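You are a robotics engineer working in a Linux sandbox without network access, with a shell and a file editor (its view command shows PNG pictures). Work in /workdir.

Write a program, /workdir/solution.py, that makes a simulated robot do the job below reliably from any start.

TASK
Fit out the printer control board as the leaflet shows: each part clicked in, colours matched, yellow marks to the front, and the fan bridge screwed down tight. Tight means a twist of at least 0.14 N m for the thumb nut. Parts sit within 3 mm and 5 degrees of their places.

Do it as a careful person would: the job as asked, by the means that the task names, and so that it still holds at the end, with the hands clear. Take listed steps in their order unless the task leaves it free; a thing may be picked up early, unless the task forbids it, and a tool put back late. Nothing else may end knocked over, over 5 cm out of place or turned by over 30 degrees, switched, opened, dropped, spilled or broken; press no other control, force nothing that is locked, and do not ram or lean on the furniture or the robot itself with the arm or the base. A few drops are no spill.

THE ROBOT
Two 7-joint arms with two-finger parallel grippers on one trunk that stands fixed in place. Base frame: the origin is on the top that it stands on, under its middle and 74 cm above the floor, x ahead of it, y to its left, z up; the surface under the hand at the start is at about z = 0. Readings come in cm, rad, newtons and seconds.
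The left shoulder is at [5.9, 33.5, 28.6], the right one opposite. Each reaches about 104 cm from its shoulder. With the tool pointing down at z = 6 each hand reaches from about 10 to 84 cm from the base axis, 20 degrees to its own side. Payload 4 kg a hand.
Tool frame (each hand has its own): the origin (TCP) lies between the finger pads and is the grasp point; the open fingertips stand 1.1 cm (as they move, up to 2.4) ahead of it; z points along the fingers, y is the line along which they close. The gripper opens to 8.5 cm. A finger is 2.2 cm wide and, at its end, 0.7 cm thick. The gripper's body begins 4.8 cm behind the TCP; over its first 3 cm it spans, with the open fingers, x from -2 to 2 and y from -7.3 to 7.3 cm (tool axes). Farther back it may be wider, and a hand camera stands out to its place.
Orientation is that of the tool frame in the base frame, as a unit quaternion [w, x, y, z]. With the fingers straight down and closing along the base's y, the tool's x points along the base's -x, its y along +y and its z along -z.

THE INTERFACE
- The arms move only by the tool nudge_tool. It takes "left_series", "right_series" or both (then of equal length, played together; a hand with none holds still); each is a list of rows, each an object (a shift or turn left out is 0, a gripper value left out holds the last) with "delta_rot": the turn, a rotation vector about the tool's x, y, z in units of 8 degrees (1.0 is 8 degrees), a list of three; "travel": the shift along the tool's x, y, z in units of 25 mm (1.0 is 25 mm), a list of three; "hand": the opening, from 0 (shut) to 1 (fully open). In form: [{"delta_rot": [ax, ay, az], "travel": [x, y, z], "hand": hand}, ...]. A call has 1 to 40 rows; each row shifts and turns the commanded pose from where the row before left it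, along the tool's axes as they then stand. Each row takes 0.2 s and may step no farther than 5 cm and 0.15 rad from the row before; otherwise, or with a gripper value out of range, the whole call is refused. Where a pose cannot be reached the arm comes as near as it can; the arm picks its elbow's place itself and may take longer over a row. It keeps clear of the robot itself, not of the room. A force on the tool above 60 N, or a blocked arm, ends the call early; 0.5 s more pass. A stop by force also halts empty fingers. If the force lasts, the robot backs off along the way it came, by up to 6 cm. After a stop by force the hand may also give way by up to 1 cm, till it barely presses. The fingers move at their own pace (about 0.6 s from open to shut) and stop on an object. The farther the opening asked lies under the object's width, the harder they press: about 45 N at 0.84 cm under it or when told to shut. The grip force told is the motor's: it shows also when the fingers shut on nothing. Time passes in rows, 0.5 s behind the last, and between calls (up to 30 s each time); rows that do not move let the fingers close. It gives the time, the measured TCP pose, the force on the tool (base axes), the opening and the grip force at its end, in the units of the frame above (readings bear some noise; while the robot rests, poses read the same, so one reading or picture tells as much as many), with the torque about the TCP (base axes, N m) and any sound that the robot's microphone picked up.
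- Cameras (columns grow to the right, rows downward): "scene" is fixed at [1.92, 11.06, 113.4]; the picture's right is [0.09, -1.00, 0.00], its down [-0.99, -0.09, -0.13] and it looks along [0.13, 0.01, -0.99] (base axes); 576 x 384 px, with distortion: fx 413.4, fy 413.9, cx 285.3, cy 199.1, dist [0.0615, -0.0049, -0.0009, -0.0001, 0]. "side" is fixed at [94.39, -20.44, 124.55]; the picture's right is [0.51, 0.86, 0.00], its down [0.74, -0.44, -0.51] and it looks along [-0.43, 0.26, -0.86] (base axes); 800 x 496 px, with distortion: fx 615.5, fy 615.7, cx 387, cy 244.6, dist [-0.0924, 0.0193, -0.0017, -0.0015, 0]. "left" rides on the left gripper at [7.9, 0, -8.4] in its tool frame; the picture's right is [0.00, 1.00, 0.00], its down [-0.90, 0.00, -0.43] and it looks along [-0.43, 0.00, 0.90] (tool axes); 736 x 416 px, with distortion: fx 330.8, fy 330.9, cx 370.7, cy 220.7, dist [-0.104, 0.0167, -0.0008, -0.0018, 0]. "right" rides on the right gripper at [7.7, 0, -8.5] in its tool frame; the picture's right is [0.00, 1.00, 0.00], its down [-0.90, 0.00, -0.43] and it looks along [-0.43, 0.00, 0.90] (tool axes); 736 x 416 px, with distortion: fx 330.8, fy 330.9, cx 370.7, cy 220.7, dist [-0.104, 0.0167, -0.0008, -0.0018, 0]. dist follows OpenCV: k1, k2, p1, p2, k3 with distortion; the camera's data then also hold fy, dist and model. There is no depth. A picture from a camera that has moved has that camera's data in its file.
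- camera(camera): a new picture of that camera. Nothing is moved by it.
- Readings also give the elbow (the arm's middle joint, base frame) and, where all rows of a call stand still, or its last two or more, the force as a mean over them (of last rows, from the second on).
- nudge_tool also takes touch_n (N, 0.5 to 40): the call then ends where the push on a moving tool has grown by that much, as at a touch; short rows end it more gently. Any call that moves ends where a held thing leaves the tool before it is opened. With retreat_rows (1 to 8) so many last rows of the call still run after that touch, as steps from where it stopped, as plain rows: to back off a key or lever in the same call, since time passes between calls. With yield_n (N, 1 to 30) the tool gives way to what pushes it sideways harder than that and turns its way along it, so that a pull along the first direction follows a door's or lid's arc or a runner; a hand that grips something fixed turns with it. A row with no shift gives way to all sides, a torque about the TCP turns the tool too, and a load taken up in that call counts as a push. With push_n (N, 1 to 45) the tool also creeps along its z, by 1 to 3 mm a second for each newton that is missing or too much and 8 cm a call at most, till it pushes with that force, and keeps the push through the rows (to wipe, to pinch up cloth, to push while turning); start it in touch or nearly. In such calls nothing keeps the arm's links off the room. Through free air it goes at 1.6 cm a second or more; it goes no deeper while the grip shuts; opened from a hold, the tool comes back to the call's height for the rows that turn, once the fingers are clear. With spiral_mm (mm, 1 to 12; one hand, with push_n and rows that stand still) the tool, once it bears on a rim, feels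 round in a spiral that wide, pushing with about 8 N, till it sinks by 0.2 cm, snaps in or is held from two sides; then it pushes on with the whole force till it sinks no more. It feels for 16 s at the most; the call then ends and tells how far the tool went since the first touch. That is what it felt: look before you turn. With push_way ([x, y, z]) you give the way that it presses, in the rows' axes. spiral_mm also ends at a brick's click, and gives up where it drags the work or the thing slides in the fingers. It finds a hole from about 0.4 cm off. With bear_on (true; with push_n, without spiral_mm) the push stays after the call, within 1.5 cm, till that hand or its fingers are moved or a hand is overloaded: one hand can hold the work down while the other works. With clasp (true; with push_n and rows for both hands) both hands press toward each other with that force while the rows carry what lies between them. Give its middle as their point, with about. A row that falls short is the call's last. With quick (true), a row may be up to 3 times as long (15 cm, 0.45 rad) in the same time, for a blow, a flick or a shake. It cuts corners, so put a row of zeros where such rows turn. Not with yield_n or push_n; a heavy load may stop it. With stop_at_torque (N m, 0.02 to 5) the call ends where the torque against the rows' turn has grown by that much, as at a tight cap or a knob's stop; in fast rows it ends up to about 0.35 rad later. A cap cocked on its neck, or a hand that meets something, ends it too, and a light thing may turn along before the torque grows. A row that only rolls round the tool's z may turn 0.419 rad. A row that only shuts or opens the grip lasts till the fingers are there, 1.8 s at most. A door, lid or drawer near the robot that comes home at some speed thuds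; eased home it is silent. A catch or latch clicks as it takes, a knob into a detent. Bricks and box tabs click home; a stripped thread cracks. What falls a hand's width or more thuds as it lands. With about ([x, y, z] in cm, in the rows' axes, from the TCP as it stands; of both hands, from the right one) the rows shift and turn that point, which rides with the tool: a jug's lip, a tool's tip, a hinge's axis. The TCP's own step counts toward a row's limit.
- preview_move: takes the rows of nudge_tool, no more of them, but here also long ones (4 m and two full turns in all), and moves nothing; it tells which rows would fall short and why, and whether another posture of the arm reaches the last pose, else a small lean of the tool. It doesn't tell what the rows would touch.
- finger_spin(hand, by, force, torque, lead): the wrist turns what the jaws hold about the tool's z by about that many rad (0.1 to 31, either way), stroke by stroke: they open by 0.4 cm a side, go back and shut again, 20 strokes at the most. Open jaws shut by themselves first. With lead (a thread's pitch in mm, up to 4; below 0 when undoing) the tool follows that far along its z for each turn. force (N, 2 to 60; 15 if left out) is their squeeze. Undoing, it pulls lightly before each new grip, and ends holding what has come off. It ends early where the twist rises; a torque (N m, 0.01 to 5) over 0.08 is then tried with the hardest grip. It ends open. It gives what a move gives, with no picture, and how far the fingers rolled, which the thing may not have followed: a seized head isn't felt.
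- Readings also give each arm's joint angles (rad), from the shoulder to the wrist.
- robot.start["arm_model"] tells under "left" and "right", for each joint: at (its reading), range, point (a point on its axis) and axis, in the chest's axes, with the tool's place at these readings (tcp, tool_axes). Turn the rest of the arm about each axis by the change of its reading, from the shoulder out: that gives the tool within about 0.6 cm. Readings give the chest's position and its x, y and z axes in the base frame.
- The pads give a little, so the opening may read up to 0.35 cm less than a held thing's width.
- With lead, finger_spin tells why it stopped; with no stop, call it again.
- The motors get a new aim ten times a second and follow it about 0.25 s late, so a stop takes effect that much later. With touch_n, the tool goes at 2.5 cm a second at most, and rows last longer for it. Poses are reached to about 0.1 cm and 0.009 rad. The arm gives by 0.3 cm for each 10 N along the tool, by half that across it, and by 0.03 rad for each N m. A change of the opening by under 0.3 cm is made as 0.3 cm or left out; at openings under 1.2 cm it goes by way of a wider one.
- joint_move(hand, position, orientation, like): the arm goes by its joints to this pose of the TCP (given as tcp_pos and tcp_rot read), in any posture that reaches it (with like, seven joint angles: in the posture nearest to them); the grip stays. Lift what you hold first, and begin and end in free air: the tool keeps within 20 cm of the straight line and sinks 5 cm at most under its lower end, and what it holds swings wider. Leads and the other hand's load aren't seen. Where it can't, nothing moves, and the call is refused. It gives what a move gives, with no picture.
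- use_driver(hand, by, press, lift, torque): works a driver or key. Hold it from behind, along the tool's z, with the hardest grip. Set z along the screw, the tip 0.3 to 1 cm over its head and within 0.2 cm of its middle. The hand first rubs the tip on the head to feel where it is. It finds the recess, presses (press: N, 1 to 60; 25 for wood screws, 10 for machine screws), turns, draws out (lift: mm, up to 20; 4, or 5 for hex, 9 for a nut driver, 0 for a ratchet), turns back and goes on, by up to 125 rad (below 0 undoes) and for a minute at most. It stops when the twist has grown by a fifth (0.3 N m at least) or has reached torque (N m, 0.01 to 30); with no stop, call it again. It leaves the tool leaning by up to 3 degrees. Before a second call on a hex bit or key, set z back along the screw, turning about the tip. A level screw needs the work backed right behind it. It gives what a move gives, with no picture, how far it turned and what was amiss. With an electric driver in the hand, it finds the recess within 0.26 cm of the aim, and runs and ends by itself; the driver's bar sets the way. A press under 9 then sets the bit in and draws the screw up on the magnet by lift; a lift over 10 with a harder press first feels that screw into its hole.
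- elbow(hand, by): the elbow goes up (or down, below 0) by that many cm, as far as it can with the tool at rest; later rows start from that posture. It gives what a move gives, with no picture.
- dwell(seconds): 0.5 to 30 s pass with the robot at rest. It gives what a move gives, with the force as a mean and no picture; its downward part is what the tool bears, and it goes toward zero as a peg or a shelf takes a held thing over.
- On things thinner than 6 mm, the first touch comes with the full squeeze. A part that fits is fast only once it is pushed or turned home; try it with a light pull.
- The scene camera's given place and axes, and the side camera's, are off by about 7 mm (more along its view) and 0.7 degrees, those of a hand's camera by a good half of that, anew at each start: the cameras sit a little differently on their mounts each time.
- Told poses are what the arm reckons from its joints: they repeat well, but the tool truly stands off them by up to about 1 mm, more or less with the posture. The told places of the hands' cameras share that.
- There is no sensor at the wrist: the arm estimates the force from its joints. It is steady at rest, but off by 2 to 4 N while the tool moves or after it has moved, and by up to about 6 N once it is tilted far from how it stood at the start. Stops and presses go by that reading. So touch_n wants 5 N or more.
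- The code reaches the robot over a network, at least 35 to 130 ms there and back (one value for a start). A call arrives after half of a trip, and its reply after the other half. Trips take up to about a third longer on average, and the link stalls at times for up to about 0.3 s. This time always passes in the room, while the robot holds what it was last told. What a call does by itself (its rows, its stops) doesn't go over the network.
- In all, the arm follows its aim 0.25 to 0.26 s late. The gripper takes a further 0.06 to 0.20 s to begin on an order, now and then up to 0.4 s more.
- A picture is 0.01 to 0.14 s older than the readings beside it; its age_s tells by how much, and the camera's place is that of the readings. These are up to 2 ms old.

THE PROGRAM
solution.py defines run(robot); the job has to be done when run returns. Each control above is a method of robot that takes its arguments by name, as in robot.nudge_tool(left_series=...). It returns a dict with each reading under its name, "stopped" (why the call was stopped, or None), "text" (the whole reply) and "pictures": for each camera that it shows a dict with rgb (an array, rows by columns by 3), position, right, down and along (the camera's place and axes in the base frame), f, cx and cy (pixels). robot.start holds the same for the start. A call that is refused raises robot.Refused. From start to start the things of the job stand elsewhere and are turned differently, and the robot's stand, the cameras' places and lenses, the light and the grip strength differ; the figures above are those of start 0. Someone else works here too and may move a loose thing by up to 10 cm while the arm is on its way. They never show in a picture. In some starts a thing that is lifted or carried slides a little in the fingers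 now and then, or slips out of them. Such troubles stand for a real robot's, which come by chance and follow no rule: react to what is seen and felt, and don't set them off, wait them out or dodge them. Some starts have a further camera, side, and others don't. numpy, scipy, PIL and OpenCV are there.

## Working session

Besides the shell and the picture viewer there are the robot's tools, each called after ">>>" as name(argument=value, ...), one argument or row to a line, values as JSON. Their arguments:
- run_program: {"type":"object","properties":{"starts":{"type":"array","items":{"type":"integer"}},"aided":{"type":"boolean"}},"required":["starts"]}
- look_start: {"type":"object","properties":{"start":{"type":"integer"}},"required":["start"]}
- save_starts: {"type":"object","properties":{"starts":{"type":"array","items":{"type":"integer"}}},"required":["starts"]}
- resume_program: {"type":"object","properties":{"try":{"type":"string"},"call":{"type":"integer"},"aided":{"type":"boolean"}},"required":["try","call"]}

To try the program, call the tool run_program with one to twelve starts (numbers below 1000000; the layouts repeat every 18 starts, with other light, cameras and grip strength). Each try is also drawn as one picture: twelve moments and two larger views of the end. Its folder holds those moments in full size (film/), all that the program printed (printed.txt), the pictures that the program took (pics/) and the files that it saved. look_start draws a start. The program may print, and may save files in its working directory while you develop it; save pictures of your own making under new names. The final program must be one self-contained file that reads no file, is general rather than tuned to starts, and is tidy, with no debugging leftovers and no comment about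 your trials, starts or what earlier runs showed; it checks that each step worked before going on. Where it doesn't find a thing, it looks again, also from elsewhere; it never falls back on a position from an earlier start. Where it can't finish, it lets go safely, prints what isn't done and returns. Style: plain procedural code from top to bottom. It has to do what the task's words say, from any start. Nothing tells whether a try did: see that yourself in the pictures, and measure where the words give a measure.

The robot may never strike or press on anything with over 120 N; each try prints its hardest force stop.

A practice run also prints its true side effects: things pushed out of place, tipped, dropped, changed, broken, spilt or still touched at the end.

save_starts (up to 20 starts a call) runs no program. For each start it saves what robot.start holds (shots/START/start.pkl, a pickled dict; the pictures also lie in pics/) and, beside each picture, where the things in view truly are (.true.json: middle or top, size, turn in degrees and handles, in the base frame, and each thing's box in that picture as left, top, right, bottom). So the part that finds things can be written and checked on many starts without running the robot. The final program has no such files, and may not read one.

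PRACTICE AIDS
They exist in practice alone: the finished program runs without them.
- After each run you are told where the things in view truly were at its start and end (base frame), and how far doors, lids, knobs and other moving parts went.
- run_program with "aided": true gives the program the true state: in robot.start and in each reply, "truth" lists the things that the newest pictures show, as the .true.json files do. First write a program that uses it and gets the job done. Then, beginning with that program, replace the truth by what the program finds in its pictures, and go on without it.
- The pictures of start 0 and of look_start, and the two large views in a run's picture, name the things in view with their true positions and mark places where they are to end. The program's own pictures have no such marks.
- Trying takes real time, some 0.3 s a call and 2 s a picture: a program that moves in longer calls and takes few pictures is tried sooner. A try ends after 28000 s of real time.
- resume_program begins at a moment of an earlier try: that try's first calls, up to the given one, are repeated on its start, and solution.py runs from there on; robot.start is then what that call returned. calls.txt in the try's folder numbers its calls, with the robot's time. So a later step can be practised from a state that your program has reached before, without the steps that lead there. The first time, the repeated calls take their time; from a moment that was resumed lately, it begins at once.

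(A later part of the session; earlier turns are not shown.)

```bash
cd /workdir/dev; cat src/00_head.py src/05_dbg.py src/41_moves.py src/42_cell.py src/80_fit.py
```

```text
"""Fit out the printer control board with two arms and their hand cameras.

Lengths are in cm, angles in rad, and poses are 4 x 4 matrices in the base frame unless their
name says otherwise. A part's own z points up and its yellow mark to -y once it is fitted.
"""
import itertools
from types import SimpleNamespace as Record

import cv2
import numpy as np
from scipy.spatial import ConvexHull
from scipy.spatial.transform import Rotation
import pickle, time, os
T0 = time.time(); LOG = []; CLOCK = [0.0]
def log(*a):
    s = ' '.join(np.array2string(x, precision=2, suppress_small=True, max_line_width=200) if isinstance(x, np.ndarray) else ('%.2f' % x if isinstance(x, (float, np.floating)) else str(x)) for x in a)
    with open('log.txt', 'a') as f: f.write('[%4.0f|%4.0f] %s\n' % (CLOCK[0], time.time() - T0, s))
def log_reply(cell, reply):
    if 'clock' in reply: CLOCK[0] = reply['clock']
    extra = {k: v for k, v in reply.items() if not any(k.endswith(e) for e in ('_tcp_pos', '_tcp_rot', '_contact_force', '_wrist_torque', '_finger_gap', '_gripper_force', 'joint angles', '_elbow')) and k not in ('text', 'clock', 'chest position', 'chest axes', 'truth', 'pictures', 'arm_model') and 'joints allow' not in k and 'mean force' not in k and not k.startswith('stopped in') and v}
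    if extra: log('   reply', extra)
    if reply.get('truth'): cell.truth = reply['truth']
def dump(name, obj):
    with open('dump.pkl', 'ab') as f: pickle.dump((name, CLOCK[0], obj), f)
def packview(v):
    d = dict(vars(v)); d['mount'] = v.mount.copy()
    d['hiders'] = [(dict(vars(t), cache={}), f) for t, f in v.hiders]; d.pop('cache', None)
    return d
def save_cell(cell, name):
    def plain(o, memo={}):
        return o
    robot = cell.robot; cell.robot = None
    seeds = [(h.__dict__.pop('seeds', None), h.__dict__.pop('seed_tools', None)) for h in cell.hands]
    with open(name + '.pkl', 'wb') as f: pickle.dump(cell, f)
    cell.robot = robot
    for h, (a, b) in zip(cell.hands, seeds):
        if a is not None: h.seeds, h.seed_tools = a, b
    log('saved', name, 'calls', CALLS[0])
def load_cell(robot, path):
    cell = pickle.load(open(path, 'rb')); cell.robot = robot
    if robot is not None: note_readings(cell, robot.start)
    return cell
CALLS = [0]


# ---------------------------------------------------------------- moving

class Slipped(Exception):
    """A held part has left the fingers."""


def note_readings(cell, reply):
    for hand in cell.hands:
        if hand.name + "_tcp_pos" in reply:
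            w, x, y, z = reply[hand.name + "_tcp_rot"]
            hand.tool = pose(Rotation.from_quat([x, y, z, w]).as_matrix(), np.array(reply[hand.name + "_tcp_pos"]))
            hand.joints = np.array(reply[hand.name + "_joint angles"], float)
            hand.gap = reply[hand.name + "_finger_gap"]
            hand.force = np.array(reply[hand.name + "_contact_force"], float)
    log_reply(cell, reply)  #DBG
    cell.clicks += any(sound in str(reply.get("heard")) for sound in ("snap", "click"))
    for hand in cell.hands:
        if hand.held is not None and hand.gap < 0.12:
            forget(hand.held, hand.tool[:3, 3] * [1, 1, 0])
            hand.held = None
            raise Slipped
    return reply


def forget(part, last_place):
    part.frame, part.last_place, part.failed_grips = None, last_place, []


def rows_through(start, poses, step=4.8, sweep=0.145):
    """Rows that lead the tool from a pose through others, in steps no longer than given."""
    rows = []
    for end in poses:
        change = inverse(start) @ end
        vector = turn_vector(change[:3, :3])
        count = int(np.ceil(max(np.linalg.norm(change[:3, 3]) / step, np.linalg.norm(vector) / sweep, 1e-6)))
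        for k in range(count):
            rows.append({"travel": (change[:3, 3] @ turn(vector * k / count) / count / 2.5).tolist(),
                         "delta_rot": (vector / count / (8 * DEG)).tolist()})
        start = end
    return rows


def play(cell, hand, rows, **options):
    """Send rows to one arm, 40 at a time, till they are done or a call is stopped."""
    for first in range(0, len(rows), 40):
        reply = note_readings(cell, cell.robot.nudge_tool(**{hand.name + "_series": rows[first:first + 40]}, **options))
        if reply["stopped"]:
            if hand.held is not None:
                note_readings(cell, cell.robot.dwell(seconds=0.6))
            break
    return reply


def slide(cell, hand, *poses, step=2.5, **options):
    """Move the tool along straight lines through the poses and let it come to rest."""
    return play(cell, hand, rows_through(hand.tool, poses, step) + [{}, {}], **options)


def settle(cell, hand, target):
    """Take out what is left between the tool and its target after a move."""
    for _ in range(2):
        if not is_near(hand.tool, target, 0.07, 0.006):
            slide(cell, hand, target)


def set_gap(cell, hand, gap):
    return play(cell, hand, [{"hand": float(np.clip(gap / FULL_GAP, 0, 1))}])


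def other_of(cell, hand):
    return cell.hands[hand is cell.hands[0]]


def arm_now(hand):
    return arm_balls(hand, hand.joints, hand_balls(hand.gap, load_of(hand)))


def known_things(cell, without=None):
    """The furniture and every part that is not in a hand, as (thing, pose) pairs."""
    return list(cell.furniture.values()) + [(p.thing, p.frame) for p in cell.parts if p.frame is not None
                                            and p is not without and all(h.held is not p for h in cell.hands)]


def obstacles(cell, without=None):
    return known_things(cell, without) + cell.clutter


def fill_path(waypoints, step=0.05):
    pieces = [np.linspace(a, b, int(np.abs(b - a).max() / step) + 2)[1:] for a, b in zip(waypoints, waypoints[1:])]
    return np.concatenate([[waypoints[0]]] + pieces)


def path_is_clear(hand, path, balls, things, other_arm, at_ends):
    """Whether a path keeps its distance, which may shrink only close to its ends."""
    moved = np.r_[0, np.cumsum(np.abs(np.diff(path, axis=0)).max(1))] * 4
    needed = np.minimum(2.0, np.minimum(at_ends[0] + moved, at_ends[1] + moved[-1] - moved) - 0.3)
    return all((arm_clearance(hand, path[2::every], balls, things, other_arm) >= needed[2::every]).all()
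               for every in (6, 1) if len(path) > 2)


def plan_path(hand, goal, balls, things, other_arm):
    """Waypoints in joint space from the present posture to the goal, or None."""
    ends = np.array([hand.joints, goal])
    tools, at_ends = tool_at(hand, ends), arm_clearance(hand, ends, balls, things, other_arm)
    if at_ends[1] < 0:
        return None
    stages = [[[], []]]
    for back, up in ((0, 6), (5, 5), (4, 14), (6, 26)):
        raised = pose(at=up * Z) @ tools @ shift(z=-back)
        joints, reached = solve_arm(hand, raised, ends)
        stages.append([[joints[k]] if reached[k] else stages[-1][k] for k in (0, 1)])
    routes = [a[0] + b[1] for a, b in itertools.product(stages, stages)]
    random = np.random.default_rng(1)
    for _ in range(40):
        stage = stages[random.integers(len(stages))]
        middle = ends.mean(0) * [1, 0.5, 1, 0.8, 1, 1, 1] + random.normal(0, 0.45, 7)
        routes.append(stage[0] + [np.clip(middle, hand.limits[0] + 0.2, hand.limits[1] - 0.2)] + stage[1])
    routes = {np.array(route).tobytes(): np.array([ends[0]] + route + [goal]) for route in routes}
    for route in sorted(routes.values(), key=lambda r: np.linalg.norm(np.diff(r, axis=0), axis=1).sum()):
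        if path_is_clear(hand, fill_path(route), balls, things, other_arm, at_ends):
            return route
    return None


def thin_out(tools):
    """The fewest of the poses that can follow each other as single rows."""
    kept = [0]
    for k in range(2, len(tools)):
        change = inverse(tools[kept[-1]]) @ tools[k]
        if np.linalg.norm(change[:3, 3]) > 4.8 or angle_between(change[:3, :3], np.eye(3)) > 0.145:
            kept.append(k - 1)
    return tools[kept[1:] + [len(tools) - 1]]


def rows_fall_short(cell, hand, poses):
    poses = np.asarray(poses)[np.unique(np.linspace(0, len(poses) - 1, 40).round().astype(int))]
    reply = cell.robot.preview_move(**{hand.name + "_series": rows_through(hand.tool, poses, 400, 3)})
    if "short" in reply["text"]: log("preview", reply["text"][:260])  #DBG
    return "short" in reply["text"]


def follow(cell, hand, route, target, onward=()):
    """Drive along a route in joint space to the target: by rows where they get there, else by joints."""
    start, tools = hand.tool, thin_out(tool_at(hand, fill_path(route, 0.01)))
    tools[-1] = target
    if not rows_fall_short(cell, hand, list(tools) + list(onward)):
        reply = slide(cell, hand, *tools, step=4.9)
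    else:
        for joints in fill_path(route, 1.2)[1:]:
            tool = tool_at(hand, joints)[0]
            x, y, z, w = Rotation.from_matrix(tool[:3, :3]).as_quat()
            try:
                reply = note_readings(cell, cell.robot.joint_move(
                    hand=hand.name, position=tool[:3, 3].tolist(), orientation=[w, x, y, z], like=joints.tolist()))
            except cell.robot.Refused as refusal:
                log("joint_move refused", refusal)  #DBG
                return False
            if reply["stopped"]:
                break
    if reply["stopped"] and hand.held is None:
        shy_away(cell, hand, np.concatenate([[start], tools]))
    return not reply["stopped"] and is_near(hand.tool, target, 0.6, 0.05)


def shy_away(cell, hand, tools):
    """After meeting something unknown on the way: go back a bit, and keep away from there from now on."""
    stop = np.linalg.norm(tools[:, :3, 3] - hand.tool[:3, 3], axis=1).argmin()
    ahead = carry(tools[min(stop + 1, len(tools) - 1)], -5 * Z)
    cell.clutter.append((shape([rod("vague", *ahead[:2], 0, ahead[2], 8)]), pose()))
    slide(cell, hand, *tools[max(stop - 4, 0):max(stop, 1)][::-1])


def is_near(a, b, distance, angle):
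    return np.linalg.norm(a[:3, 3] - b[:3, 3]) < distance and angle_between(a[:3, :3], b[:3, :3]) < angle


def effort(hand, joints):
    """Roughly the seconds that it takes to get into postures, plus a charge for strained joints."""
    away = np.abs(joints - hand.joints) * [2.2, 2.2, 2.0, 1.8, 1.6, 1.4, 1.3]
    return np.linalg.norm(away, axis=-1) + 3 * (strain(hand, joints) ** 2).sum(-1)


def make_way(cell, hand, sweep):
    """Move an idle arm till it is as clear as may be of the balls that the other arm will sweep through."""
    balls, things = hand_balls(hand.gap, load_of(hand)), obstacles(cell)
    here = hand.tool[:3, 3]
    places = [here + [x, hand.side * y, z] for x in (-10, 0, 10) for y in (0, 12, 25) for z in (6, 16)]
    places += [(x, hand.side * y, 30) for x, y in ((40, 25), (40, 45), (30, 65), (10, 75), (-15, 70))]
    rolls = [turn(a * Z) @ DOWN for a in np.arange(4) * np.pi / 2] + [hand.tool[:3, :3]]
    targets = np.array([pose(rot, np.array(place, float)) for place in places for rot in rolls])
    index, joints = postures(hand, targets, 2)
    middles, radii = arm_balls(hand, joints, balls)
    movable = (radii > 2) & (np.arange(len(radii)) > 2)
    apart = ball_clearance(middles[:, movable], radii[movable], *sweep)
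    costs = effort(hand, joints) + 5 * np.maximum(6 - apart, 0)
    free = (k for k in np.argsort(costs) if arm_clearance(hand, joints[k], balls, things)[0] > 3.5)
    for k in itertools.islice(free, 5):
        route = plan_path(hand, joints[k], balls, things, arm_now(other_of(cell, hand)))
        if route is not None and follow(cell, hand, route, targets[index[k]]):
            return


def go(cell, hand, joints, target, onward=(), may_shoo=True):
    """Bring the tool to the target in the given posture; the other arm makes way if it has to."""
    other = other_of(cell, hand)
    balls, things = hand_balls(hand.gap, load_of(hand)), obstacles(cell)
    route = plan_path(hand, joints, balls, things, None if may_shoo else arm_now(other))
    if route is None:
        log("      no route", hand.name, may_shoo, arm_clearance(hand, np.array([hand.joints, joints]), balls, things))  #DBG
        return False
    if may_shoo:
        beyond = solve_arm(hand, np.array(onward), np.tile(joints, (len(onward), 1)))[0] if len(onward) else []
        middles, radii = arm_balls(hand, fill_path(list(route) + list(beyond), 0.12), balls)
        sweep = middles[:, radii > 1].reshape(1, -1, 3), np.tile(radii[radii > 1] + 2.0, len(middles))
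        if ball_clearance(*arm_now(other), *sweep)[0] < 2:
            make_way(cell, other, sweep)
            route = plan_path(hand, joints, balls, things, arm_now(other))
            if route is None: log("      no route after making way", hand.name)  #DBG
    return route is not None and follow(cell, hand, route, target, onward)


def go_near(cell, hand, target, may_shoo=True):
    """Go to a target close by without changing the kind of posture."""
    joints, reached = solve_arm(hand, target[None], hand.joints[None])
    return reached[0] and go(cell, hand, joints[0], target, may_shoo=may_shoo)


def reaches(hand, poses, things, balls, least=0.0):
    """Postures for runs of tool poses (runs x poses) that go through without the arm touching anything.

    Gives the index of the run and the posture at its first pose for each."""
    index, joints = postures(hand, poses[:, 0])
    good, onward = np.ones(len(index), bool), joints
    for k in range(poses.shape[1] if len(index) else 0):
        if k:
            onward, reached = solve_arm(hand, poses[index, k], onward, 7)
            good &= reached
        good &= arm_clearance(hand, onward, balls, things) > least
    return index[good], joints[good]


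def go_to_best(cell, options, may_shoo=True):
    """Go to the cheapest of (hand, targets, costs) options that is in reach. Gives the hand and target."""
    choices, things = [], obstacles(cell)
    for hand, targets, costs in options:
        index, joints = postures(hand, targets)
        if len(index):
            clear = arm_clearance(hand, joints, hand_balls(hand.gap, load_of(hand)), things) > 1.0
            totals = np.broadcast_to(costs, len(targets))[index] + effort(hand, joints)
            choices += [(totals[k], hand, joints[k], targets[index[k]]) for k in np.flatnonzero(clear)]
    for _, hand, joints, target in sorted(choices, key=lambda c: c[0])[:8]:
        if go(cell, hand, joints, target, may_shoo=may_shoo):
            return hand, target
        if len(obstacles(cell)) != len(things):
            break
    return None, None


def make_parts():
    """The parts in the leaflet's order, each with its place on the board and the turns that leave it the same."""
    same = np.eye(4)[None]
    either_way = pose(yaws(2))
    rows = [(colour + " stepper driver", driver_shape(colour), (x, 3.8, SOCKET_TOP), same)
            for colour, x in DRIVER_PLACES.items()]
    rows += [("relay", relay_shape(), (3.0, -0.8, SOCKET_TOP), same),
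             ("processor module", processor_shape(), (-1.4, -2.2, SOCKET_TOP), same),
             ("red fuse", fuse_shape("red"), (-7.2, -0.8, SOCKET_TOP), either_way),
             ("blue fuse", fuse_shape("blue"), (-7.2, -4.4, SOCKET_TOP), either_way),
             ("orange terminal block", terminal_shape("orange", 1.51), (7.8, -4.8, 1.0), same),
             ("green terminal block", terminal_shape("green", 2.03), (3.4, -4.8, 1.0), same)]
    spacer, nut, any_way = spacer_shape(), nut_shape(), pose(yaws(8))
    either_end = np.r_[any_way, any_way @ pose(turn(np.pi * X), 3.4 * Z)]
    rows += [(name + " spacer", spacer, (x, 3.8, 0), either_end) for name, x in (("left", -9.2), ("right", 9.2))]
    rows += [("fan bridge", bridge_shape(), (0, 3.8, 3.4), either_way)]
    rows += [(name + " thumb nut", nut, (x, 3.8, 3.8), any_way) for name, x in (("left", -9.2), ("right", 9.2))]
    return [Record(name=name, thing=thing, place=shift(*place), turns=turns, frame=None, fitted=False,
                   last_place=None, ruled_out=[], failed_grips=[], misses=0)
            for name, thing, place, turns in rows]


def make_cell(robot):
    """All that is known about the robot and the table. Until it has been seen, the table counts as piled high."""
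    hands = [make_hand(name, robot.start) for name in ("left", "right")]
    trunk = [rod("vague", 0, 0, 0, 5, 10), box("vague", -2, 0, 5, 11, 19, 6.4)]
    for hand in hands:
        trunk += [rod("vague", *hand.points[0, :2], 0, 18, 9.4),
                  box("vague", hand.points[0, 0] - 4, hand.points[0, 1], 0, 10, 4, 6)]
    unseen = shape([box("vague", 58, 0, 0, 26.5, 70, 200), box("vague", 0, 80, 0, 26.5, 50, 56),
                    box("vague", 0, 0, 0, 7, 50, 200)])
    cell = Record(robot=robot, hands=hands, parts=make_parts(), clicks=0, clutter=[(unseen, pose())], furniture={
        "trunk": (shape(trunk), pose()),
        "mast": (shape([box("vague", 0, 0, 0, 130, 6.5, 4)]), pose(turn(-12.3 * DEG * Y), (0, 0, 9)))})
    note_readings(cell, robot.start)
    for hand in hands:
        hand.camera = inverse(hand.tool) @ make_view(robot.start["pictures"][hand.name], hand.mount).told
    return cell


# ---------------------------------------------------------------- fitting parts

def on_studs(part):
    return any(word in part.name for word in ("spacer", "bridge", "nut"))


def entry_height(part):
    """How far above its seat a part is when it first meets its socket or stud."""
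    return STUD_TOP - part.place[2, 3] if on_studs(part) else -bounds(part.thing)[0][2]


def seat_room(cell, hand):
    return fitting_room(cell, hand.held, inverse(hand.held.in_hand)[None], np.array([hand.gap]))[0]


def carry_to_seat(cell, hand, height):
    """Bring the held part above its place. Gives the seat's pose on the board, or None."""
    tool, room = inverse(hand.held.in_hand), seat_room(cell, hand)
    goals = seats(cell, hand.held)[room > 0]
    runs = np.stack([shift(z=height) @ goals @ tool, goals @ tool], 1)
    index, joints = reaches(hand, runs, obstacles(cell), HAND_BALLS, 0.5)
    log("   seat room", room.max(), len(index))  #DBG
    for k in np.argsort(effort(hand, joints) - 4 * room[room > 0][index])[:5]:
        if go(cell, hand, joints[k], runs[index[k], 0], onward=[runs[index[k], 1]]):
            return inverse(cell.board) @ goals[index[k]]
    return None


def see_board(cell, hand):
    """The board's pose as a new view from the hand has it, which takes out the arm's own small error there."""
    view = take_view(cell, hand)
    known = [(p.thing, p.frame) for p in cell.parts if p.fitted]
    known += [(hand.held.thing, view.tool @ hand.held.in_hand)] if hand.held else []
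    frame, matches = fit_edges(BOARD, cell.board, [view], (5, 3, 2), 0.3, (0.3, 0.3, 0.01, 1e-4, 1e-4, 0.01), known=known)
    log("   board seen", (inverse(cell.board) @ frame)[:3, 3], turn_vector((inverse(cell.board) @ frame)[:3, :3]) / DEG, edge_agreement(matches, frame))  #DBG
    return frame if edge_agreement(matches, frame) > 0.3 else cell.board


def push_down(cell, hand, force, **options):
    """Push straight down with a force for a second or so. Gives how far the tool has sunk."""
    before = hand.tool[2, 3]
    play(cell, hand, [{}] * 5, push_n=force, push_way=(-hand.tool[2, :3]).tolist(), **options)
    log("      push", force, options, "sank", before - hand.tool[2, 3], hand.force)  #DBG
    return before - hand.tool[2, 3]


def push_home(cell, hand):
    """Push ever harder as long as the held part gives way. Whether it has clicked in."""
    clicks = cell.clicks
    for force in (7, 13, 19, 26):
        if (push_down(cell, hand, force) < 0.035 and force > 7) or cell.clicks > clicks:
            break
    return cell.clicks > clicks


def press_home(cell, hand, part, seat):
    """Press on a part that stands in its socket with the shut fingertips. Whether it has clicked in."""
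    clicks, top = cell.clicks, bounds(part.thing)[1][2]
    level = turn_onto(hand.tool[:3, 2], -Z) @ hand.tool[:3, :3]
    target = pose(level, carry(seat, (top + finger_tip(0)) * Z))
    slide(cell, hand, shift(z=entry_height(part) + 1.0) @ target)
    set_gap(cell, hand, 0)
    slide(cell, hand, shift(z=-0.2) @ target, step=0.3, touch_n=8)
    for force in (20, 30, 40):
        if cell.clicks == clicks:
            push_down(cell, hand, force)
    log("   pressed", (hand.tool - target)[:3, 3], hand.force, cell.clicks - clicks)  #DBG
    slide(cell, hand, shift(z=4) @ target)
    return cell.clicks > clicks


def click_in(cell, hand, part, seat):
    """Push a held part into its socket, feeling round for it if it bears on the rim."""
    clicks, goal = cell.clicks, seat @ inverse(part.in_hand)
    if not push_home(cell, hand) and hand.tool[2, 3] - goal[2, 3] > entry_height(part) - 0.3:
        push_down(cell, hand, 13, spiral_mm=2.5)
        if cell.clicks == clicks:
            push_home(cell, hand)
    moved = (hand.tool - goal)[:3, 3]
    log("   sunk to", inverse(cell.board)[:3, :3] @ moved, "of", entry_height(part), "clicks", cell.clicks - clicks)  #DBG
    is_steady = "driver" in part.name or "processor" in part.name
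    if cell.clicks > clicks or (is_steady and moved[2] < 0.25):
        let_go(cell, hand, 0.9)
        slide(cell, hand, shift(z=3) @ hand.tool, step=1.0)
        part.fitted = cell.clicks > clicks or press_home(cell, hand, part, shift(*moved[:2]) @ seat)


def slip_on(cell, hand, part, seat):
    """Let a held spacer or the bridge down over the studs, feeling round for them if it bears on their tops."""
    goal = seat @ inverse(part.in_hand)
    slide(cell, hand, shift(z=-0.5) @ goal, step=0.4, touch_n=6)
    log("      touch at", (hand.tool - goal)[:3, 3])  #DBG
    if hand.tool[2, 3] - goal[2, 3] > 0.35:
        push_down(cell, hand, 10, spiral_mm=4)
    log("   sunk to", inverse(cell.board)[:3, :3] @ (hand.tool - goal)[:3, 3], "of", entry_height(part))  #DBG
    if hand.tool[2, 3] - goal[2, 3] < 0.6:
        let_go(cell, hand, 0.9)
        slide(cell, hand, shift(z=entry_height(part) + 1) @ hand.tool, step=1.0)
        part.fitted = is_in_place(cell, hand, part, seat)


def is_in_place(cell, hand, part, seat):
    """Whether a new view from the hand shows the part at its seat."""
    views, known = [take_view(cell, hand)], known_things(cell, part)
    fit = refit(part.thing, seat, views, closeups_of(part.thing, seat, views, known, 0.8), known,
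                [0.3, 0.3, 0.02, 0.01, 0.01, 0.02], np.eye(3))
    log("   in place", (fit.frame - seat)[:3, 3], "colours", fit.colours, "edges", fit.edges); dump("fit", dict(what="placed", name=part.name, frame=fit.frame, n=1))  #DBG
    return fit.colours > 0.8 and is_like(part.thing, fit.frame, seat, 0.4, 0.1)


def screw_down(cell, hand, part, seat):
    """Turn a nut that stands on its stud till it is tight."""


def put_in(cell, hand):
    """Set the held part into its place and make it fast. If it doesn't go in, lift it off and look at it again."""
    part, entry = hand.held, entry_height(hand.held)
    part.misses += 2
    place = carry_to_seat(cell, hand, entry + 1.2)
    if place is None:
        part.misses += 2
        return
    seat = see_board(cell, hand) @ place
    above = shift(z=entry + 0.3) @ seat @ inverse(part.in_hand)
    if not slide(cell, hand, shift(z=0.5) @ above, above, step=0.3, touch_n=8)["stopped"]:
        settle(cell, hand, above)
    (screw_down if "nut" in part.name else slip_on if on_studs(part) else click_in)(cell, hand, part, seat)
    if hand.held is None:
        part.frame = cell.board @ place
    else:
        slide(cell, hand, shift(z=1.2) @ above, step=0.5)
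        go_to_best(cell, [(hand, pose(hand.tool[:3, :3], open_spots(cell, 8.0, 4)), 0)])
        see_in_hand(cell, hand)


def fit_part(cell, part):
    """Take the next step that a part needs, whatever has become of it, till it is fitted."""
    log("====", part.name); cell.tag = part.name  #DBG
    for _ in range(9):
        hand = next((h for h in cell.hands if h.held is part), None)
        try:
            if hand is None and part.frame is None:
                search_for(cell, part)
            elif hand is None:
                pick_up(cell, part)
            elif part.misses > 3:
                set_down(cell, hand)
            elif seat_room(cell, hand).max() > 0:
                put_in(cell, hand)
            elif not hand_over(cell, hand):
                set_down(cell, hand)
        except Slipped:
            log("   SLIPPED")  #DBG
            continue
        if part.fitted:
            return True
    return False
```

```bash
cd /workdir/dev; cat src/50_look.py src/60_grips.py src/70_handle.py
```

```text
# ---------------------------------------------------------------- looking

SURVEY = [(38, 16), (13, 16), (16, 52), (46, 50), (36, 36)]
SECOND_SURVEY = [(26, 2), (4, 14), (6, 48), (28, 58), (54, 32), (24, 26)]


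def take_view(cell, hand):
    view = make_view(note_readings(cell, cell.robot.camera(camera=hand.name))["pictures"][hand.name], hand.mount)
    usual = np.median(hand.gains, 0) if hand.gains else table_gain(view.image, np.ones(3) / 255, 0.2)
    view.gain, other = table_gain(view.image, usual, 0.09), other_of(cell, hand)
    hand.gains.append(view.gain)
    view.tool = hand.tool = view.told @ inverse(hand.camera)
    view.hand = hand.name
    view.hiders = [(finger_shape(h.gap), h.tool) for h in (hand, other)] + arm_shapes(hand)[:2] + arm_shapes(other)
    view.gap = hand.gap; view.tag = getattr(cell, "tag", None); dump("view", dict(packview(view), truth=getattr(cell, "truth", None)))  #DBG
    return view


def aim_camera(hand, point, distance, rots):
    """Tool poses with the given orientations that put a point on the camera's axis."""
    return pose(rots, point - (rots @ (hand.camera[:3, 3] + distance * hand.camera[:3, 2])))


def leaning(rolls, leans):
    """Orientations of a tool that points down, turned about the vertical and leaning about its own y."""
    return np.array([turn(roll * Z) @ DOWN @ turn(lean * Y) for roll in rolls for lean in leans])


def survey(cell, spots):
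    """Pictures from high above the spots, each hand on its own side."""
    views = []
    cell.tag = "survey"  #DBG
    for hand in cell.hands:
        for x, y in spots:
            targets = aim_camera(hand, np.array([x, hand.side * y, 0.0]), 42, leaning([0, np.pi], [25 * DEG]))
            go_to_best(cell, [(hand, targets, 0)])
            views.append(take_view(cell, hand))
    return views


def map_of(cell, views):
    return table_map(views, known_things(cell)) * cell.table[..., None]


def inspect_board(cell, board):
    """Close pictures of the board from three sides with each hand."""
    views = []
    cell.tag = "board"  #DBG
    for hand in cell.hands:
        for roll, lean in ((0, 0), (90, 15), (-90, -5)):
            rolls = np.arctan2(board[1, 1], board[0, 1]) + roll * DEG + np.array([0, 0.3, -0.3])
            if go_to_best(cell, [(hand, aim_camera(hand, board[:3, 3], 21, leaning(rolls, [lean * DEG])), [0, 1, 1])])[0]:
                views.append(take_view(cell, hand))
    return views


def find_furniture(cell, views, evidence_map):
    """Add the leaflet, the parts holder, the fan bridge and its rest to what is known."""
    foot, agreement = find_leaflet(views, evidence_map, cell.board)
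    cell.furniture.update(leaflet=(LEAFLET, foot @ LEAFLET_LEAN), foot=(LEAFLET_FOOT, foot))
    log("leaflet", agreement, foot[:3, 3])  #DBG
    frames = stamp(layer(evidence_map, "white"), HOLDER, "white", HALF_TURN, 2)
    frame, agreement = best_level_fit(HOLDER, frames + [half_turned(f) for f in frames], views, known_things(cell))
    if agreement > 0.3:
        cell.furniture["holder"] = HOLDER, frame
    log("holder", agreement, frame[:3, 3])  #DBG
    bridge = part_named(cell, "fan bridge")
    fit = locate_bridge(bridge.thing, views, evidence_map, known_things(cell))
    if fit and fit.colours > 1:
        bridge.frame = fit.frame
        near = np.linalg.norm(GRID - fit.frame[:3, 3], axis=2) < 25
        frames = stamp(layer(evidence_map, "pale") * near, REST, "pale", HALF_TURN, 2)
        frames.append(pose(turn(np.arctan2(fit.frame[1, 0], fit.frame[0, 0]) * Z), fit.frame[:3, 3] * [1, 1, 0]))
        frames = [frame @ shift(x) for frame in frames for x in (-1.2, 0, 1.2)]
        frame, agreement = best_level_fit(REST, frames, views, known_things(cell))
        if agreement > 0.18:
            cell.furniture["rest"] = REST, frame
        log("bridge", fit.colours, fit.edges, fit.frame[:3, 3], "rest", agreement, frame[:3, 3])  #DBG


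def part_named(cell, name):
    return next(part for part in cell.parts if part.name == name)


def find_missing(cell, views):
    """Look in the views for every part whose place is not known."""
    evidence_map, bridge = map_of(cell, views), part_named(cell, "fan bridge")
    if bridge.frame is None:
        fit = locate_bridge(bridge.thing, views, evidence_map, known_things(cell))
        bridge.frame = fit.frame if fit and fit.colours > 1 else None
    find_parts([p for p in cell.parts if p.frame is None and p is not bridge], views, evidence_map, known_things(cell))


def note_clutter(cell, views):
    inside = cv2.erode(cell.table.astype(np.uint8), np.ones((9, 9)))
    cell.clutter = find_clutter(views, map_of(cell, views) * inside[..., None], known_things(cell))
    log("clutter", [np.r_[bounds(t)[0][:2], bounds(t)[1]].round().astype(int).tolist() for t, _ in cell.clutter])  #DBG


def study_table(cell):
    """Find the board and all else on the table, and set the cameras right. False if there is no board."""
    views = []
    for spots in (SURVEY, SECOND_SURVEY):
        views += survey(cell, spots)
        evidence_map = table_map(views, known_things(cell))
        cell.table = table_extent(evidence_map)
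        board = find_board(views, evidence_map * cell.table[..., None])
        if board is not None:
            break
    else:
        return False
    cell.furniture["board"] = BOARD, board
    note_clutter(cell, views)
    foot = find_leaflet(views, evidence_map, board)[0]
    cell.clutter += [(LEAFLET, foot @ shift(y=-2) @ LEAFLET_LEAN), (LEAFLET_FOOT, foot)]
    cell.board = calibrate(cell.hands, views + inspect_board(cell, board), board)
    cell.furniture["board"] = BOARD, cell.board
    find_furniture(cell, views, map_of(cell, views))
    find_missing(cell, views)
    if any(part.frame is None for part in cell.parts):
        views += survey(cell, SECOND_SURVEY)
        find_missing(cell, views)
    note_clutter(cell, views)
    return True


def look_at(cell, point, distances):
    """Two close views of a point, taken side by side, and the hand that took them."""
    options, things = [], obstacles(cell)
    for hand in cell.hands:
        balls = hand_balls(hand.gap)
        for distance, charge in zip(distances, (0, 4, 8)):
            targets = aim_camera(hand, point, distance, leaning(np.arange(8) * np.pi / 4, np.array([0, 15, -15]) * DEG))
            free = np.minimum(*(room_clearance(things, carry(targets @ shift(y=y), balls[:, :3]), balls[:, 3])
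                                for y in (-5.5, 5.5))) > 1.5
            if free.any():
                options.append((hand, targets[free] @ shift(y=-5.5), charge + (hand.side * point[1] < -5) * 3))
    hand, target = go_to_best(cell, options)
    if hand is None:
        return None, []
    views = [take_view(cell, hand)]
    for step in (shift(y=11), shift(y=-7, z=-3), shift(x=6, z=-3)):
        if len(views) == 1 and go_near(cell, hand, target @ step):
            views.append(take_view(cell, hand))
    return hand, views


def search_for(cell, part):
    """Look for a part that is not where it was: around that place first, then all over the table."""
    log("   search", part.name, part.last_place)  #DBG
    views = []
    if part.last_place is not None:
        views += look_at(cell, part.last_place, (28, 35, 42))[1]
    for spots in ([], SURVEY, SECOND_SURVEY):
        views += survey(cell, spots)
        if views:
            find_missing(cell, views)
        if part.frame is not None:
            return


# ---------------------------------------------------------------- planning grips

PAD_HALF = 1.1
BETWEEN_HANDS = 0.25


def profile(thing, axis):
    """The thing seen along an axis: the cells of its outline, where it begins and ends in each, and a cell's area."""
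    step = 0.06 + np.linalg.norm(np.subtract(*bounds(thing))) / 250
    plane = turn_onto(Z, axis)[:, :2].T
    ends = corners_of(thing) @ plane.T
    lines = [np.arange(low + step / 3, high, step) for low, high in zip(ends.min(0), ends.max(0))]
    cells = np.stack(np.meshgrid(*lines), -1).reshape(-1, 2) @ plane
    near, far = (side * (cast(thing, cells - 30 * side * axis, np.tile(side * axis, (len(cells), 1)))[0] - 30)
                 for side in (1, -1))
    inside = np.isfinite(near)
    return cells[inside], near[inside], far[inside], step ** 2


def sample_grips(thing, axis, ways):
    """Grips that close along an axis of the thing and come in one of the ways.

    For each: the tool's pose in the thing's frame, the width, the size of the patch of contact, how far it is
    off the pads' middle, and how far the fingertips reach past its beginning."""
    cells, near, far, area = profile(thing, axis)
    grips = []
    for way in ways:
        across = np.cross(axis, way)
        u, v = cells @ across, cells @ way
        depths = np.arange(v.min() + 0.25, min(v.max() + 0.5, v.min() + 3), 0.06)
        for side in middle_of(thing) @ across + np.arange(-12, 13) * 0.14:
            swept = (np.abs(u - side) < PAD_HALF + 0.18) & (v < depths[:, None] + 0.12)
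            low, high = np.where(swept, near, 99).min(1), np.where(swept, far, -99).max(1)
            touch = (np.abs(u - side) < PAD_HALF - 0.08) & (v < depths[:, None] - 0.05) & \
                (near < low[:, None] + 0.07) & (far > high[:, None] - 0.07)
            count = touch.sum(1)
            keep = (count * area > 0.06) & (high - low < FULL_GAP - 1.5)
            width = (high - low)[keep]
            at = side * across + np.outer(depths[keep] - finger_tip(width), way) + np.outer((high + low)[keep] / 2, axis)
            grips.append((pose(np.stack([across, axis, way], 1), at), width, np.sqrt(count[keep] * area),
                          (touch[keep] @ u) / count[keep] - side, depths[keep] - np.where(touch[keep], v, 99).min(1)))
    return [np.concatenate(column) for column in zip(*grips)]


def join_grips(samples):
    """Samples as one record, each grip with the hand either way round."""
    tools, width, hold, off, bite = (np.concatenate(column) for column in zip(*samples))
    return Record(tools=np.r_[tools, half_turned(tools)], width=np.tile(width, 2), hold=np.tile(hold, 2),
                  off=np.abs(np.tile(off, 2)), bite=np.tile(bite, 2))


def select(grips, which):
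    return Record(**{name: column[which] for name, column in vars(grips).items()})


def jaw_axes(thing):
    return yaws(4, np.pi)[:, :, 0] if is_ring(thing) else np.array([X, Y])


def hand_clearance(tools, gaps, things, table=True):
    """The room that the hand has in each pose, with its own opening."""
    clear, gaps = np.zeros(len(tools)), np.round(gaps, 1)
    for gap in np.unique(gaps):
        balls = hand_balls(gap)
        clear[gaps == gap] = room_clearance(things, carry(tools[gaps == gap], balls[:, :3]), balls[:, 3], table, 0.4)
    return clear


def tip_corners(tools, widths):
    """The corners of the fingertips in each pose."""
    signs = np.array(list(itertools.product((-1, 1), (-1, 1), (0, 0.7))))
    x, y = np.tile(signs[:, 0] * PAD_HALF, (len(tools), 1)), signs[:, 1] * (widths[:, None] / 2 + signs[:, 2])
    return carry(tools, np.stack([x, y, finger_tip(widths)[:, None] + 0 * x], -1))


def seats(cell, part):
    """The poses in which the part counts as fitted."""
    return cell.board @ part.place @ part.turns


def fitting_room(cell, part, tools, widths):
    """For each grip and seat, the room that the hand has when it lets go there; -9 if it leans too far."""
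    goals = seats(cell, part)[None] @ tools[:, None]
    upright = goals[..., 2, 2] < -np.cos((5 if "nut" in part.name else 20) * DEG)
    room, things = np.full(upright.shape, -9.0), obstacles(cell, part)
    widths = np.broadcast_to(widths[:, None], upright.shape)[upright]
    room[upright] = np.minimum(*(hand_clearance(goals[upright], widths + more, things) for more in (0, 0.9)))
    return room


def free_top(thing, tools, widths):
    """How much of the thing's upper end each grip leaves for the other hand."""
    low, high = bounds(thing)
    heights, ways = tip_corners(tools, widths)[..., 2], tools[:, 2, 2]
    free = np.where(ways > -0.12, high[2] - heights.max(1) + 2 * np.minimum(ways, 0), 0)
    if is_reversible(thing):
        free = np.maximum(free, np.where(ways < 0.12, heights.min(1) - low[2] - 2 * np.maximum(ways, 0), 0))
    return free


def best_of_each(groups, values, count):
    """The indices of the highest values, no two from the same group."""
    order = np.argsort(-values)
    return order[np.sort(np.unique(groups[order], axis=0, return_index=True)[1])][:count]


def picking_grips(cell, part):
    """Collision-free grips on a part where it lies, with the opening to come in with and a value each.

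    Best are grips in which it can be fitted, then those that leave its top to the other hand."""
    thing, frame = part.thing, part.frame
    down, samples = -frame[2, :3], []
    for axis in np.r_[jaw_axes(thing), [Z]]:
        if abs(axis @ down) < 0.75:
            steep = unit(down - (axis @ down) * axis)
            square = [way for way in np.r_[[Z, np.cross(Z, axis)], [-Z, -np.cross(Z, axis)]] if way @ steep > 0.5]
            leans = np.array([0, 13, -13, 27, -27, 42, -42]) * DEG
            samples.append(sample_grips(thing, axis, [way for way in square if abs(way @ axis) < 0.01] +
                                        list(turn(np.outer(leans, axis)) @ steep)))
    grips = join_grips(samples)
    centre = centre_of(part)
    things = [(t, f) for t, f in obstacles(cell, part) if distance_to(t, carry(inverse(f), centre[None]))[0] < 22]
    close = [(t, f) for t, f in things if distance_to(t, carry(inverse(f), centre[None]))[0] < 4]
    tips = room_clearance(close, tip_corners(frame @ grips.tools, grips.width), np.zeros(8))
    lean = np.arccos(np.clip(-(frame @ grips.tools)[:, 2, 2], -1, 1))
    free = free_top(thing, grips.tools, grips.width) - BETWEEN_HANDS
    upright = np.abs(grips.tools[:, 2, 2]) if is_reversible(thing) else -grips.tools[:, 2, 2]
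    grips.value = 2.5 * np.minimum(grips.hold, 0.55) + 0.7 * np.minimum(grips.hold, 1.1) - 0.9 * lean ** 2 - \
        0.1 * grips.off + 1.5 * np.minimum(tips, 0.12) + 3 * np.minimum(grips.bite - 0.35, 0)
    grips.direct = 5 - 4 * np.sqrt(1 - np.minimum(upright, 1)) - 0.6 * grips.off
    grips.direct *= upright > np.cos((5 if "nut" in part.name else 20) * DEG)
    grips.passing = (free > 0.4) * (1 + 1.6 * np.minimum(free, 0.85) - 0.6 * np.maximum(lean - 0.5, 0))
    grips = select(grips, (tips > 0.05) & (lean < 62 * DEG))
    if not is_ring(thing):
        fits = grips.direct > 0
        corners = tip_corners(part.place @ grips.tools[fits], grips.width[fits])
        grips.direct[fits] *= room_clearance([(BOARD, pose())], corners, np.zeros(8), False) > 0.14
    bins = np.c_[grips.tools[:, :3, 1:3].reshape(-1, 6) * 20, grips.tools[:, :3, 3] / 0.28].round()
    grips = select(grips, np.unique(np.concatenate([best_of_each(bins, grips.value + bonus, count) for bonus, count in (
        (0, 300), (grips.direct, 100), (grips.passing, 300))])))
< truncated lines 304-326 >
...      values += 0.04 * min(hand.side * part.frame[1, 3] + 10, 0)
        choices += [(values[k], hand, joints[k], grips.tools[index[k]], grips.width[index[k]], grips.opening[index[k]])
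                    for k in best_of_each(index, values, 4)]
    choices.sort(key=lambda choice: -choice[0])
    if choices: k = [t is choices[0][3] or np.allclose(t, choices[0][3]) for t in grips.tools].index(True); log("   pick plan", choices[0][1].name, "value", choices[0][0], "hold", grips.hold[k], "bite", grips.bite[k], "direct", grips.direct[k], "pass", grips.passing[k], "w", grips.width[k], grips.opening[k], "lean", np.arccos(min(1, -tools[k][2, 2])) / DEG, "jaw", grips.tools[k][:3, 1], "way", grips.tools[k][:3, 2], len(choices))  #DBG
    return [choice[1:] for choice in choices]


def plan_hand_over(cell, giver):
    """The best ways for the other hand to take a part by its top.

    Each is the part's pose, the taker's tool in the part's frame, the width, and the two postures."""
    part, taker = giver.held, other_of(cell, giver)
    thing, given = part.thing, inverse(part.in_hand)
    ways = [-Z, Z] if is_reversible(thing) else [-Z]
    axes = [unit(given[:3, 1] * [1, 1, 0] + 1e-6 * X)] if is_ring(thing) else jaw_axes(thing)
    grips = join_grips([sample_grips(thing, axis, ways) for axis in axes])
    grips = select(grips, (grips.off < 0.15) & (grips.hold > 0.3))
    holding = hand_balls(giver.gap)
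    apart = np.full(len(grips.width), 9.0)
    for gap in np.unique(grips.width.round(1)):
        which = grips.width.round(1) == gap
        for balls in (hand_balls(gap), hand_balls(gap + 1.2)):
            apart[which] = np.minimum(apart[which], room_clearance(
                [(finger_shape(giver.gap), given)], carry(grips.tools[which], balls[:, :3]), balls[:, 3], False))
    grips = select(grips, apart > BETWEEN_HANDS - 0.03)
    grips = select(grips, fitting_room(cell, part, grips.tools, grips.width).max(1, initial=-9) > 0.12)
    camera_side = (grips.tools[:, :3, 0] @ given[:3, 2] < -0.5)
    grips.value = 3 * np.minimum(grips.hold, 0.9) + 3 * np.minimum(grips.bite, 0.35) - grips.off + 0.6 * camera_side
    grips = select(grips, best_of_each(grips.tools[:, :3, 1:3].reshape(-1, 6).round(1), grips.value, 3))
    things, choices = obstacles(cell), []
    for tool, width, value in zip(grips.tools, grips.width, grips.value):
        balls = hand_balls(width + 1.2)
        if ball_clearance(carry(tool, balls[:, :3])[None], balls[:, 3], carry(given, HAND_BALLS[:, :3])[None], HAND_BALLS[:, 3])[0] < 0.5:
            continue
        between = unit(given[:3, 2] + tool[:3, 2] - 0.05 * given[:3, 0])
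        upright, hinge = turn_onto(between, -Z), unit(np.cross(between, tool[:3, 2]))
        rots = (yaws(12)[:, None] @ upright @ turn(np.outer([0, 0.3, -0.3], hinge))).reshape(-1, 3, 3)
        rots = rots[taker.side * (rots @ (given[:3, 2] - tool[:3, 2]))[:, 1] > 0.2]
        spots = open_spots(cell, 12.0, 7)
        frames = pose(rots, spots[:, None]).reshape(-1, 4, 4)
        first, giving = reaches(giver, np.stack([frames @ given, frames @ given @ shift(z=-4)], 1), things, holding, 2)
        if not len(first):
            continue
        usable = np.unique(first)
        second, taking = reaches(taker, frames[usable, None] @ tool @ np.array([shift(y=5, z=-5), pose()]), things, balls, 2)
        pairs = np.argwhere(first[:, None] == usable[second])
        costs = effort(giver, giving)[pairs[:, 0]] + effort(taker, taking)[pairs[:, 1]]
        costs += 1.5 * (first[pairs[:, 0]] // len(rots)) / len(spots)
        for k in np.argsort(costs)[:25]:
            a, b = pairs[k]
            clear = ball_clearance(*arm_balls(giver, giving[a], HAND_BALLS[:2]), *arm_balls(taker, taking[b], HAND_BALLS[:2]))
            if clear[0] > 4:
                choices.append((0.15 * costs[k] - value, frames[first[a]], tool, width, giving[a], taking[b]))
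    choices.sort(key=lambda choice: choice[0])
    log("   hand-over plan", len(grips.value), grips.hold, grips.width, grips.value, len(choices), *([choices[0][1][:3, 3], "tip z", carry(choices[0][2], finger_tip(choices[0][3]) * Z), "jaw", choices[0][2][:3, 1]] if choices else []))  #DBG
    return [choice[1:] for choice in choices[:4]]


def open_spots(cell, height, count):
    """Places over the table between the arms, well apart, the ones with most room around them first."""
    spots = GRID[::6, ::6][cv2.erode(cell.table.astype(np.uint8), np.ones((41, 41)), borderValue=0)[::6, ::6] > 0]
    spots = spots[(spots[:, 0] > 20) & (spots[:, 0] < 55) & (np.abs(spots[:, 1]) < 42)]
    room = np.minimum.reduce([distance_to(t, carry(inverse(f), spots)) for t, f in obstacles(cell)])
    tall = np.minimum.reduce([distance_to(t, carry(inverse(f), spots + 18 * Z)) for t, f in obstacles(cell)])
    values = np.minimum(room, 6) + 0.6 * np.minimum(tall, 17) - 0.03 * np.abs(spots[:, 1])
    chosen = []
    for spot in spots[np.argsort(-values)]:
        if len(chosen) < count and all(np.linalg.norm(spot - other) > 11 for other in chosen):
            chosen.append(spot)
    return np.array(chosen) * [1, 1, 0] + height * Z


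# ---------------------------------------------------------------- handling parts

def squared_up(thing, frame):
    """A ring's pose with its x level; other poses as they are."""
    if not is_ring(thing):
        return frame
    axis = frame[:3, 2]
    level = unit(np.cross(Z if abs(axis[2]) < 0.999 else Y, axis))
    rot = np.stack([level, np.cross(axis, level), axis], 1)
    return pose(rot, carry(frame, middle_of(thing)) - rot @ middle_of(thing))


def look_for(cell, part):
    """Find a part anew from close by, or forget its place if it is not there. Gives the hand that looked."""
    centre = centre_of(part)
    hand, views = look_at(cell, centre, (19, 25, 33))
    known, fit = known_things(cell, part), None
    if views and part.name == "fan bridge":
        fit = locate_bridge(part.thing, views, table_map(views, known), known)
    elif views:
        fit = locate_part(part.thing, views, centre, 0.7, known, part.frame)
    if fit: log("   looked", hand.name, len(views), carry(fit.frame, middle_of(part.thing)), "tilt", np.arccos(fit.frame[2, 2].clip(-1, 1)) / DEG, "colours", fit.colours, "edges", fit.edges); dump("fit", dict(what="looked", name=part.name, frame=fit.frame, n=len(views)))  #DBG
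    if fit and fit.colours > 0.8 and fit.edges > 0.2:
        part.frame = squared_up(part.thing, fit.frame)
    else:
        part.ruled_out.append(centre)
        forget(part, centre)
    return hand


def closeups_of(thing, frame, views, known, more):
    radius = np.linalg.norm(np.subtract(*bounds(thing))) / 2 + more
    return [evidence(view, carry(frame, middle_of(thing)), radius, known) for view in views]


def refit(thing, frame, views, closeups, known, spread, axes):
    """A fit close to a known pose."""
    return judge(thing, *fit_edges(thing, frame, views, (6, 4, 2, 2), edge_step(thing), spread, axes, known), closeups)


def moved_like(thing, frame, fit):
    """The shift that takes a thing's middle from a pose to that of a fit."""
    return pose(at=carry(fit.frame, middle_of(thing)) - carry(frame, middle_of(thing)))


def grip(cell, hand, width):
    """Shut the fingers; whether they stop on something of about that width."""
    set_gap(cell, hand, 0)
    log("   grip", hand.name, hand.gap, "for", width)  #DBG
    return max(width - 0.4, 0.15) < hand.gap < width + 0.3


def let_go(cell, hand, more):
    hand.held = None
    set_gap(cell, hand, hand.gap + more)


def close_in(cell, hand, target):
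    """Bring the open fingers round a part from just behind; whether they get there without meeting anything."""
    slide(cell, hand, target @ shift(z=-2.4), target @ shift(z=-1.6), step=1.2)
    if slide(cell, hand, target, step=0.3, touch_n=9)["stopped"]:
        log("   touched", (inverse(target) @ hand.tool)[:3, 3], hand.force)  #DBG
        slide(cell, hand, hand.tool @ shift(z=-0.1))
        return is_near(hand.tool, target, 0.3, 0.05)
    settle(cell, hand, target)
    return True


def pick_up(cell, part):
    """Look at a part, grip it and lift it."""
    looker = look_for(cell, part)
    if part.frame is None:
        return
    for hand, posture, tool, width, opening in plan_pick(cell, part, looker):
        target = part.frame @ tool
        set_gap(cell, hand, opening)
        if go(cell, hand, posture, target @ shift(z=-3), onward=[target]):
            break
    else:
        log("   NO PICK")  #DBG
        return
    views, known = [take_view(cell, hand)], known_things(cell, part)
    fit = refit(part.thing, part.frame, views, closeups_of(part.thing, part.frame, views, known, 0.8), known,
                [0.3, 0.3, 0.005, 0.003, 0.003, 0.05], np.eye(3))
    log("   before grip", (fit.frame - part.frame)[:3, 3], fit.colours, fit.edges); dump("fit", dict(what="before", name=part.name, frame=fit.frame, n=1))  #DBG
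    target = moved_like(part.thing, part.frame, fit) @ target
    part.failed_grips.append(tool)
    if fit.colours < 0.7:
        return
    if close_in(cell, hand, target) and grip(cell, hand, width):
        hand.held, part.in_hand = part, inverse(hand.tool) @ target @ inverse(tool)
        part.in_hand[1, 3], part.misses = inverse(tool)[1, 3], 0
        slide(cell, hand, shift(z=1.2) @ hand.tool, shift(z=4) @ hand.tool, step=0.7)
        see_in_hand(cell, hand)
    else:
        set_gap(cell, hand, max(opening, hand.gap + 0.5))
        slide(cell, hand, target @ shift(z=-3))


def locate_held(thing, tool, in_hand, views, known, turns, slack):
    """The best fit of a held thing, which may have slid between the pads or be turned in one of the given ways.

    The slack is how far the views' cameras may be off from the hand that holds it."""
    middle = middle_of(thing)
    closeups = closeups_of(thing, tool @ in_hand, views, known, 1.5)
    for closeup in closeups:
        closeup.gain = np.maximum(closeup.gain, 0.6 * closeup.gain[:, [BLACK]])
    usual = surface_of(thing)[2].sum(1).mean() * sum(c.weight * c.share for c in closeups) + 1e-6

    def charge(frames):
        apart = np.linalg.norm(carry(frames, middle[None])[:, 0] - carry(in_hand, middle), axis=1)
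        return 0.4 * apart ** 2 + 2 * angle_between(frames[:, :3, :3], in_hand[:3, :3]) ** 2

    slid = climb(lambda frames: region_score(thing, tool @ frames, closeups)[0] / usual - charge(frames),
                 np.tile(in_hand, (4, 1, 1)), middle, [0.3, 0, 0.3, 0, 0.2, 0], 1)[0][:1]
    guesses = [(in_hand, 0.02, 0.01, 0.3), (slid[0], 0.1, 0.05, -charge(slid)[0])]
    guesses += [(in_hand @ pose(rot), 0.02, 0.01, 0.0) for rot in turns]
    fits = []
    for guess, depth, pitch, bonus in guesses:
        spread = np.array([0.15, 0.02, depth, 0.005, pitch, 0.005]) + slack * np.repeat([1, 0.04], 3)
        fits.append(refit(thing, tool @ guess, views, closeups, known, spread, tool[:3, :3]))
        fits[-1].value += bonus
    fit = max(fits, key=lambda f: f.value)
    change = inverse(tool) @ fit.frame @ inverse(in_hand)  #DBG
    log("   offered" if slack else "   in hand", carry(inverse(tool) @ fit.frame, middle) - carry(in_hand, middle), turn_vector(change[:3, :3]) / DEG, "colours", fit.colours, "edges", fit.edges, np.array([f.value for f in fits]))  #DBG
    return fit


def see_in_hand(cell, hand):
    """Take a view and find in it how the held part sits between the fingers."""
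    part, view = hand.held, take_view(cell, hand)
    fit = locate_held(part.thing, hand.tool, part.in_hand, [view], known_things(cell), [], 0.0)
    dump("fit", dict(what="held", name=part.name, frame=fit.frame, prior=part.in_hand, n=1))  #DBG
    if fit.colours > 0.3 and fit.edges > 0.3:
        part.in_hand = inverse(hand.tool) @ fit.frame


def hand_over(cell, giver):
    """Pass a part to the other hand, which takes it by its top. False if there is no way to do so."""
    part, taker = giver.held, other_of(cell, giver)
    for frame, tool, width, giving, taking in plan_hand_over(cell, giver):
        if go(cell, giver, giving, frame @ inverse(part.in_hand)):
            set_gap(cell, taker, width + 2.5)
            if go(cell, taker, taking, frame @ tool @ shift(y=5, z=-5), onward=[frame @ tool], may_shoo=False):
                break
    else:
        return False
    views, frame = [take_view(cell, taker)], giver.tool @ part.in_hand
    slide(cell, taker, frame @ tool @ shift(z=-2.8))
    views.append(take_view(cell, taker))
    fit = locate_held(part.thing, giver.tool, part.in_hand, views, known_things(cell),
                      yaws(4)[1:] if len(part.turns) == 1 else [], 0.25)
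    dump("fit", dict(what="offered", name=part.name, frame=fit.frame, prior=part.in_hand, n=2))  #DBG
    if not is_like(part.thing, fit.frame, frame, 0.45, 0.12):
        part.in_hand, part.misses = inverse(giver.tool) @ fit.frame, part.misses + 1
        slide(cell, taker, taker.tool @ shift(z=-4))
        return True
    target = moved_like(part.thing, frame, fit) @ frame @ tool
    set_gap(cell, taker, width + 1.2)
    if close_in(cell, taker, target) and grip(cell, taker, width):
        let_go(cell, giver, max(np.ptp(corners_of(part.thing) @ part.in_hand[1, :3]) - giver.gap, 0) + 1.2)
        taker.held, part.in_hand = part, inverse(taker.tool) @ target @ inverse(tool)
        part.in_hand[1, 3] = inverse(tool)[1, 3]
        slide(cell, giver, giver.tool @ shift(z=-5), step=1.0)
        see_in_hand(cell, taker)
    else:
        part.misses += 1
        set_gap(cell, taker, max(width, taker.gap) + 1.2)
        slide(cell, taker, target @ shift(z=-6))
    return True


def set_down(cell, hand):
    """Put the held part on a free spot of the table, as nearly upright as the grip allows."""
    part, things = hand.held, obstacles(cell)
    tool, balls, options = inverse(part.in_hand), hand_balls(hand.gap + 0.9), []
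    spots = open_spots(cell, 0.0, 5)
    for way in resting_ways(part.thing):
        rots = yaws(8) @ turn_onto(way, -Z)
        if tool[:3, 2] @ way > np.cos(58 * DEG):
            frames = pose(rots, spots[:, None] + (corners_of(part.thing) @ way).max() * Z).reshape(-1, 4, 4)
            sunk = max(0.0, 0.1 - hand_clearance(frames[:1] @ tool, np.array([hand.gap]), [])[0])
            targets = shift(z=sunk) @ frames @ tool
            free = room_clearance(things, carry(targets, balls[:, :3]), balls[:, 3], False) > 1
            upright = abs(way[2]) if is_reversible(part.thing) else -way[2]
            options.append((hand, shift(z=3) @ targets[free], 4 * (1 - upright) + 30 * sunk))
    if go_to_best(cell, [option for option in options if len(option[1])])[0]:
        slide(cell, hand, shift(z=-3.1) @ hand.tool, step=0.3, touch_n=7)
    else:
        slide(cell, hand, shift(z=-hand.tool[2, 3]) @ hand.tool, step=0.4, touch_n=7)
    part.frame, part.failed_grips = hand.tool @ part.in_hand, []
    log("   set down", centre_of(part))  #DBG
    let_go(cell, hand, 1.2)
    slide(cell, hand, hand.tool @ shift(z=-4), step=1.0)
```

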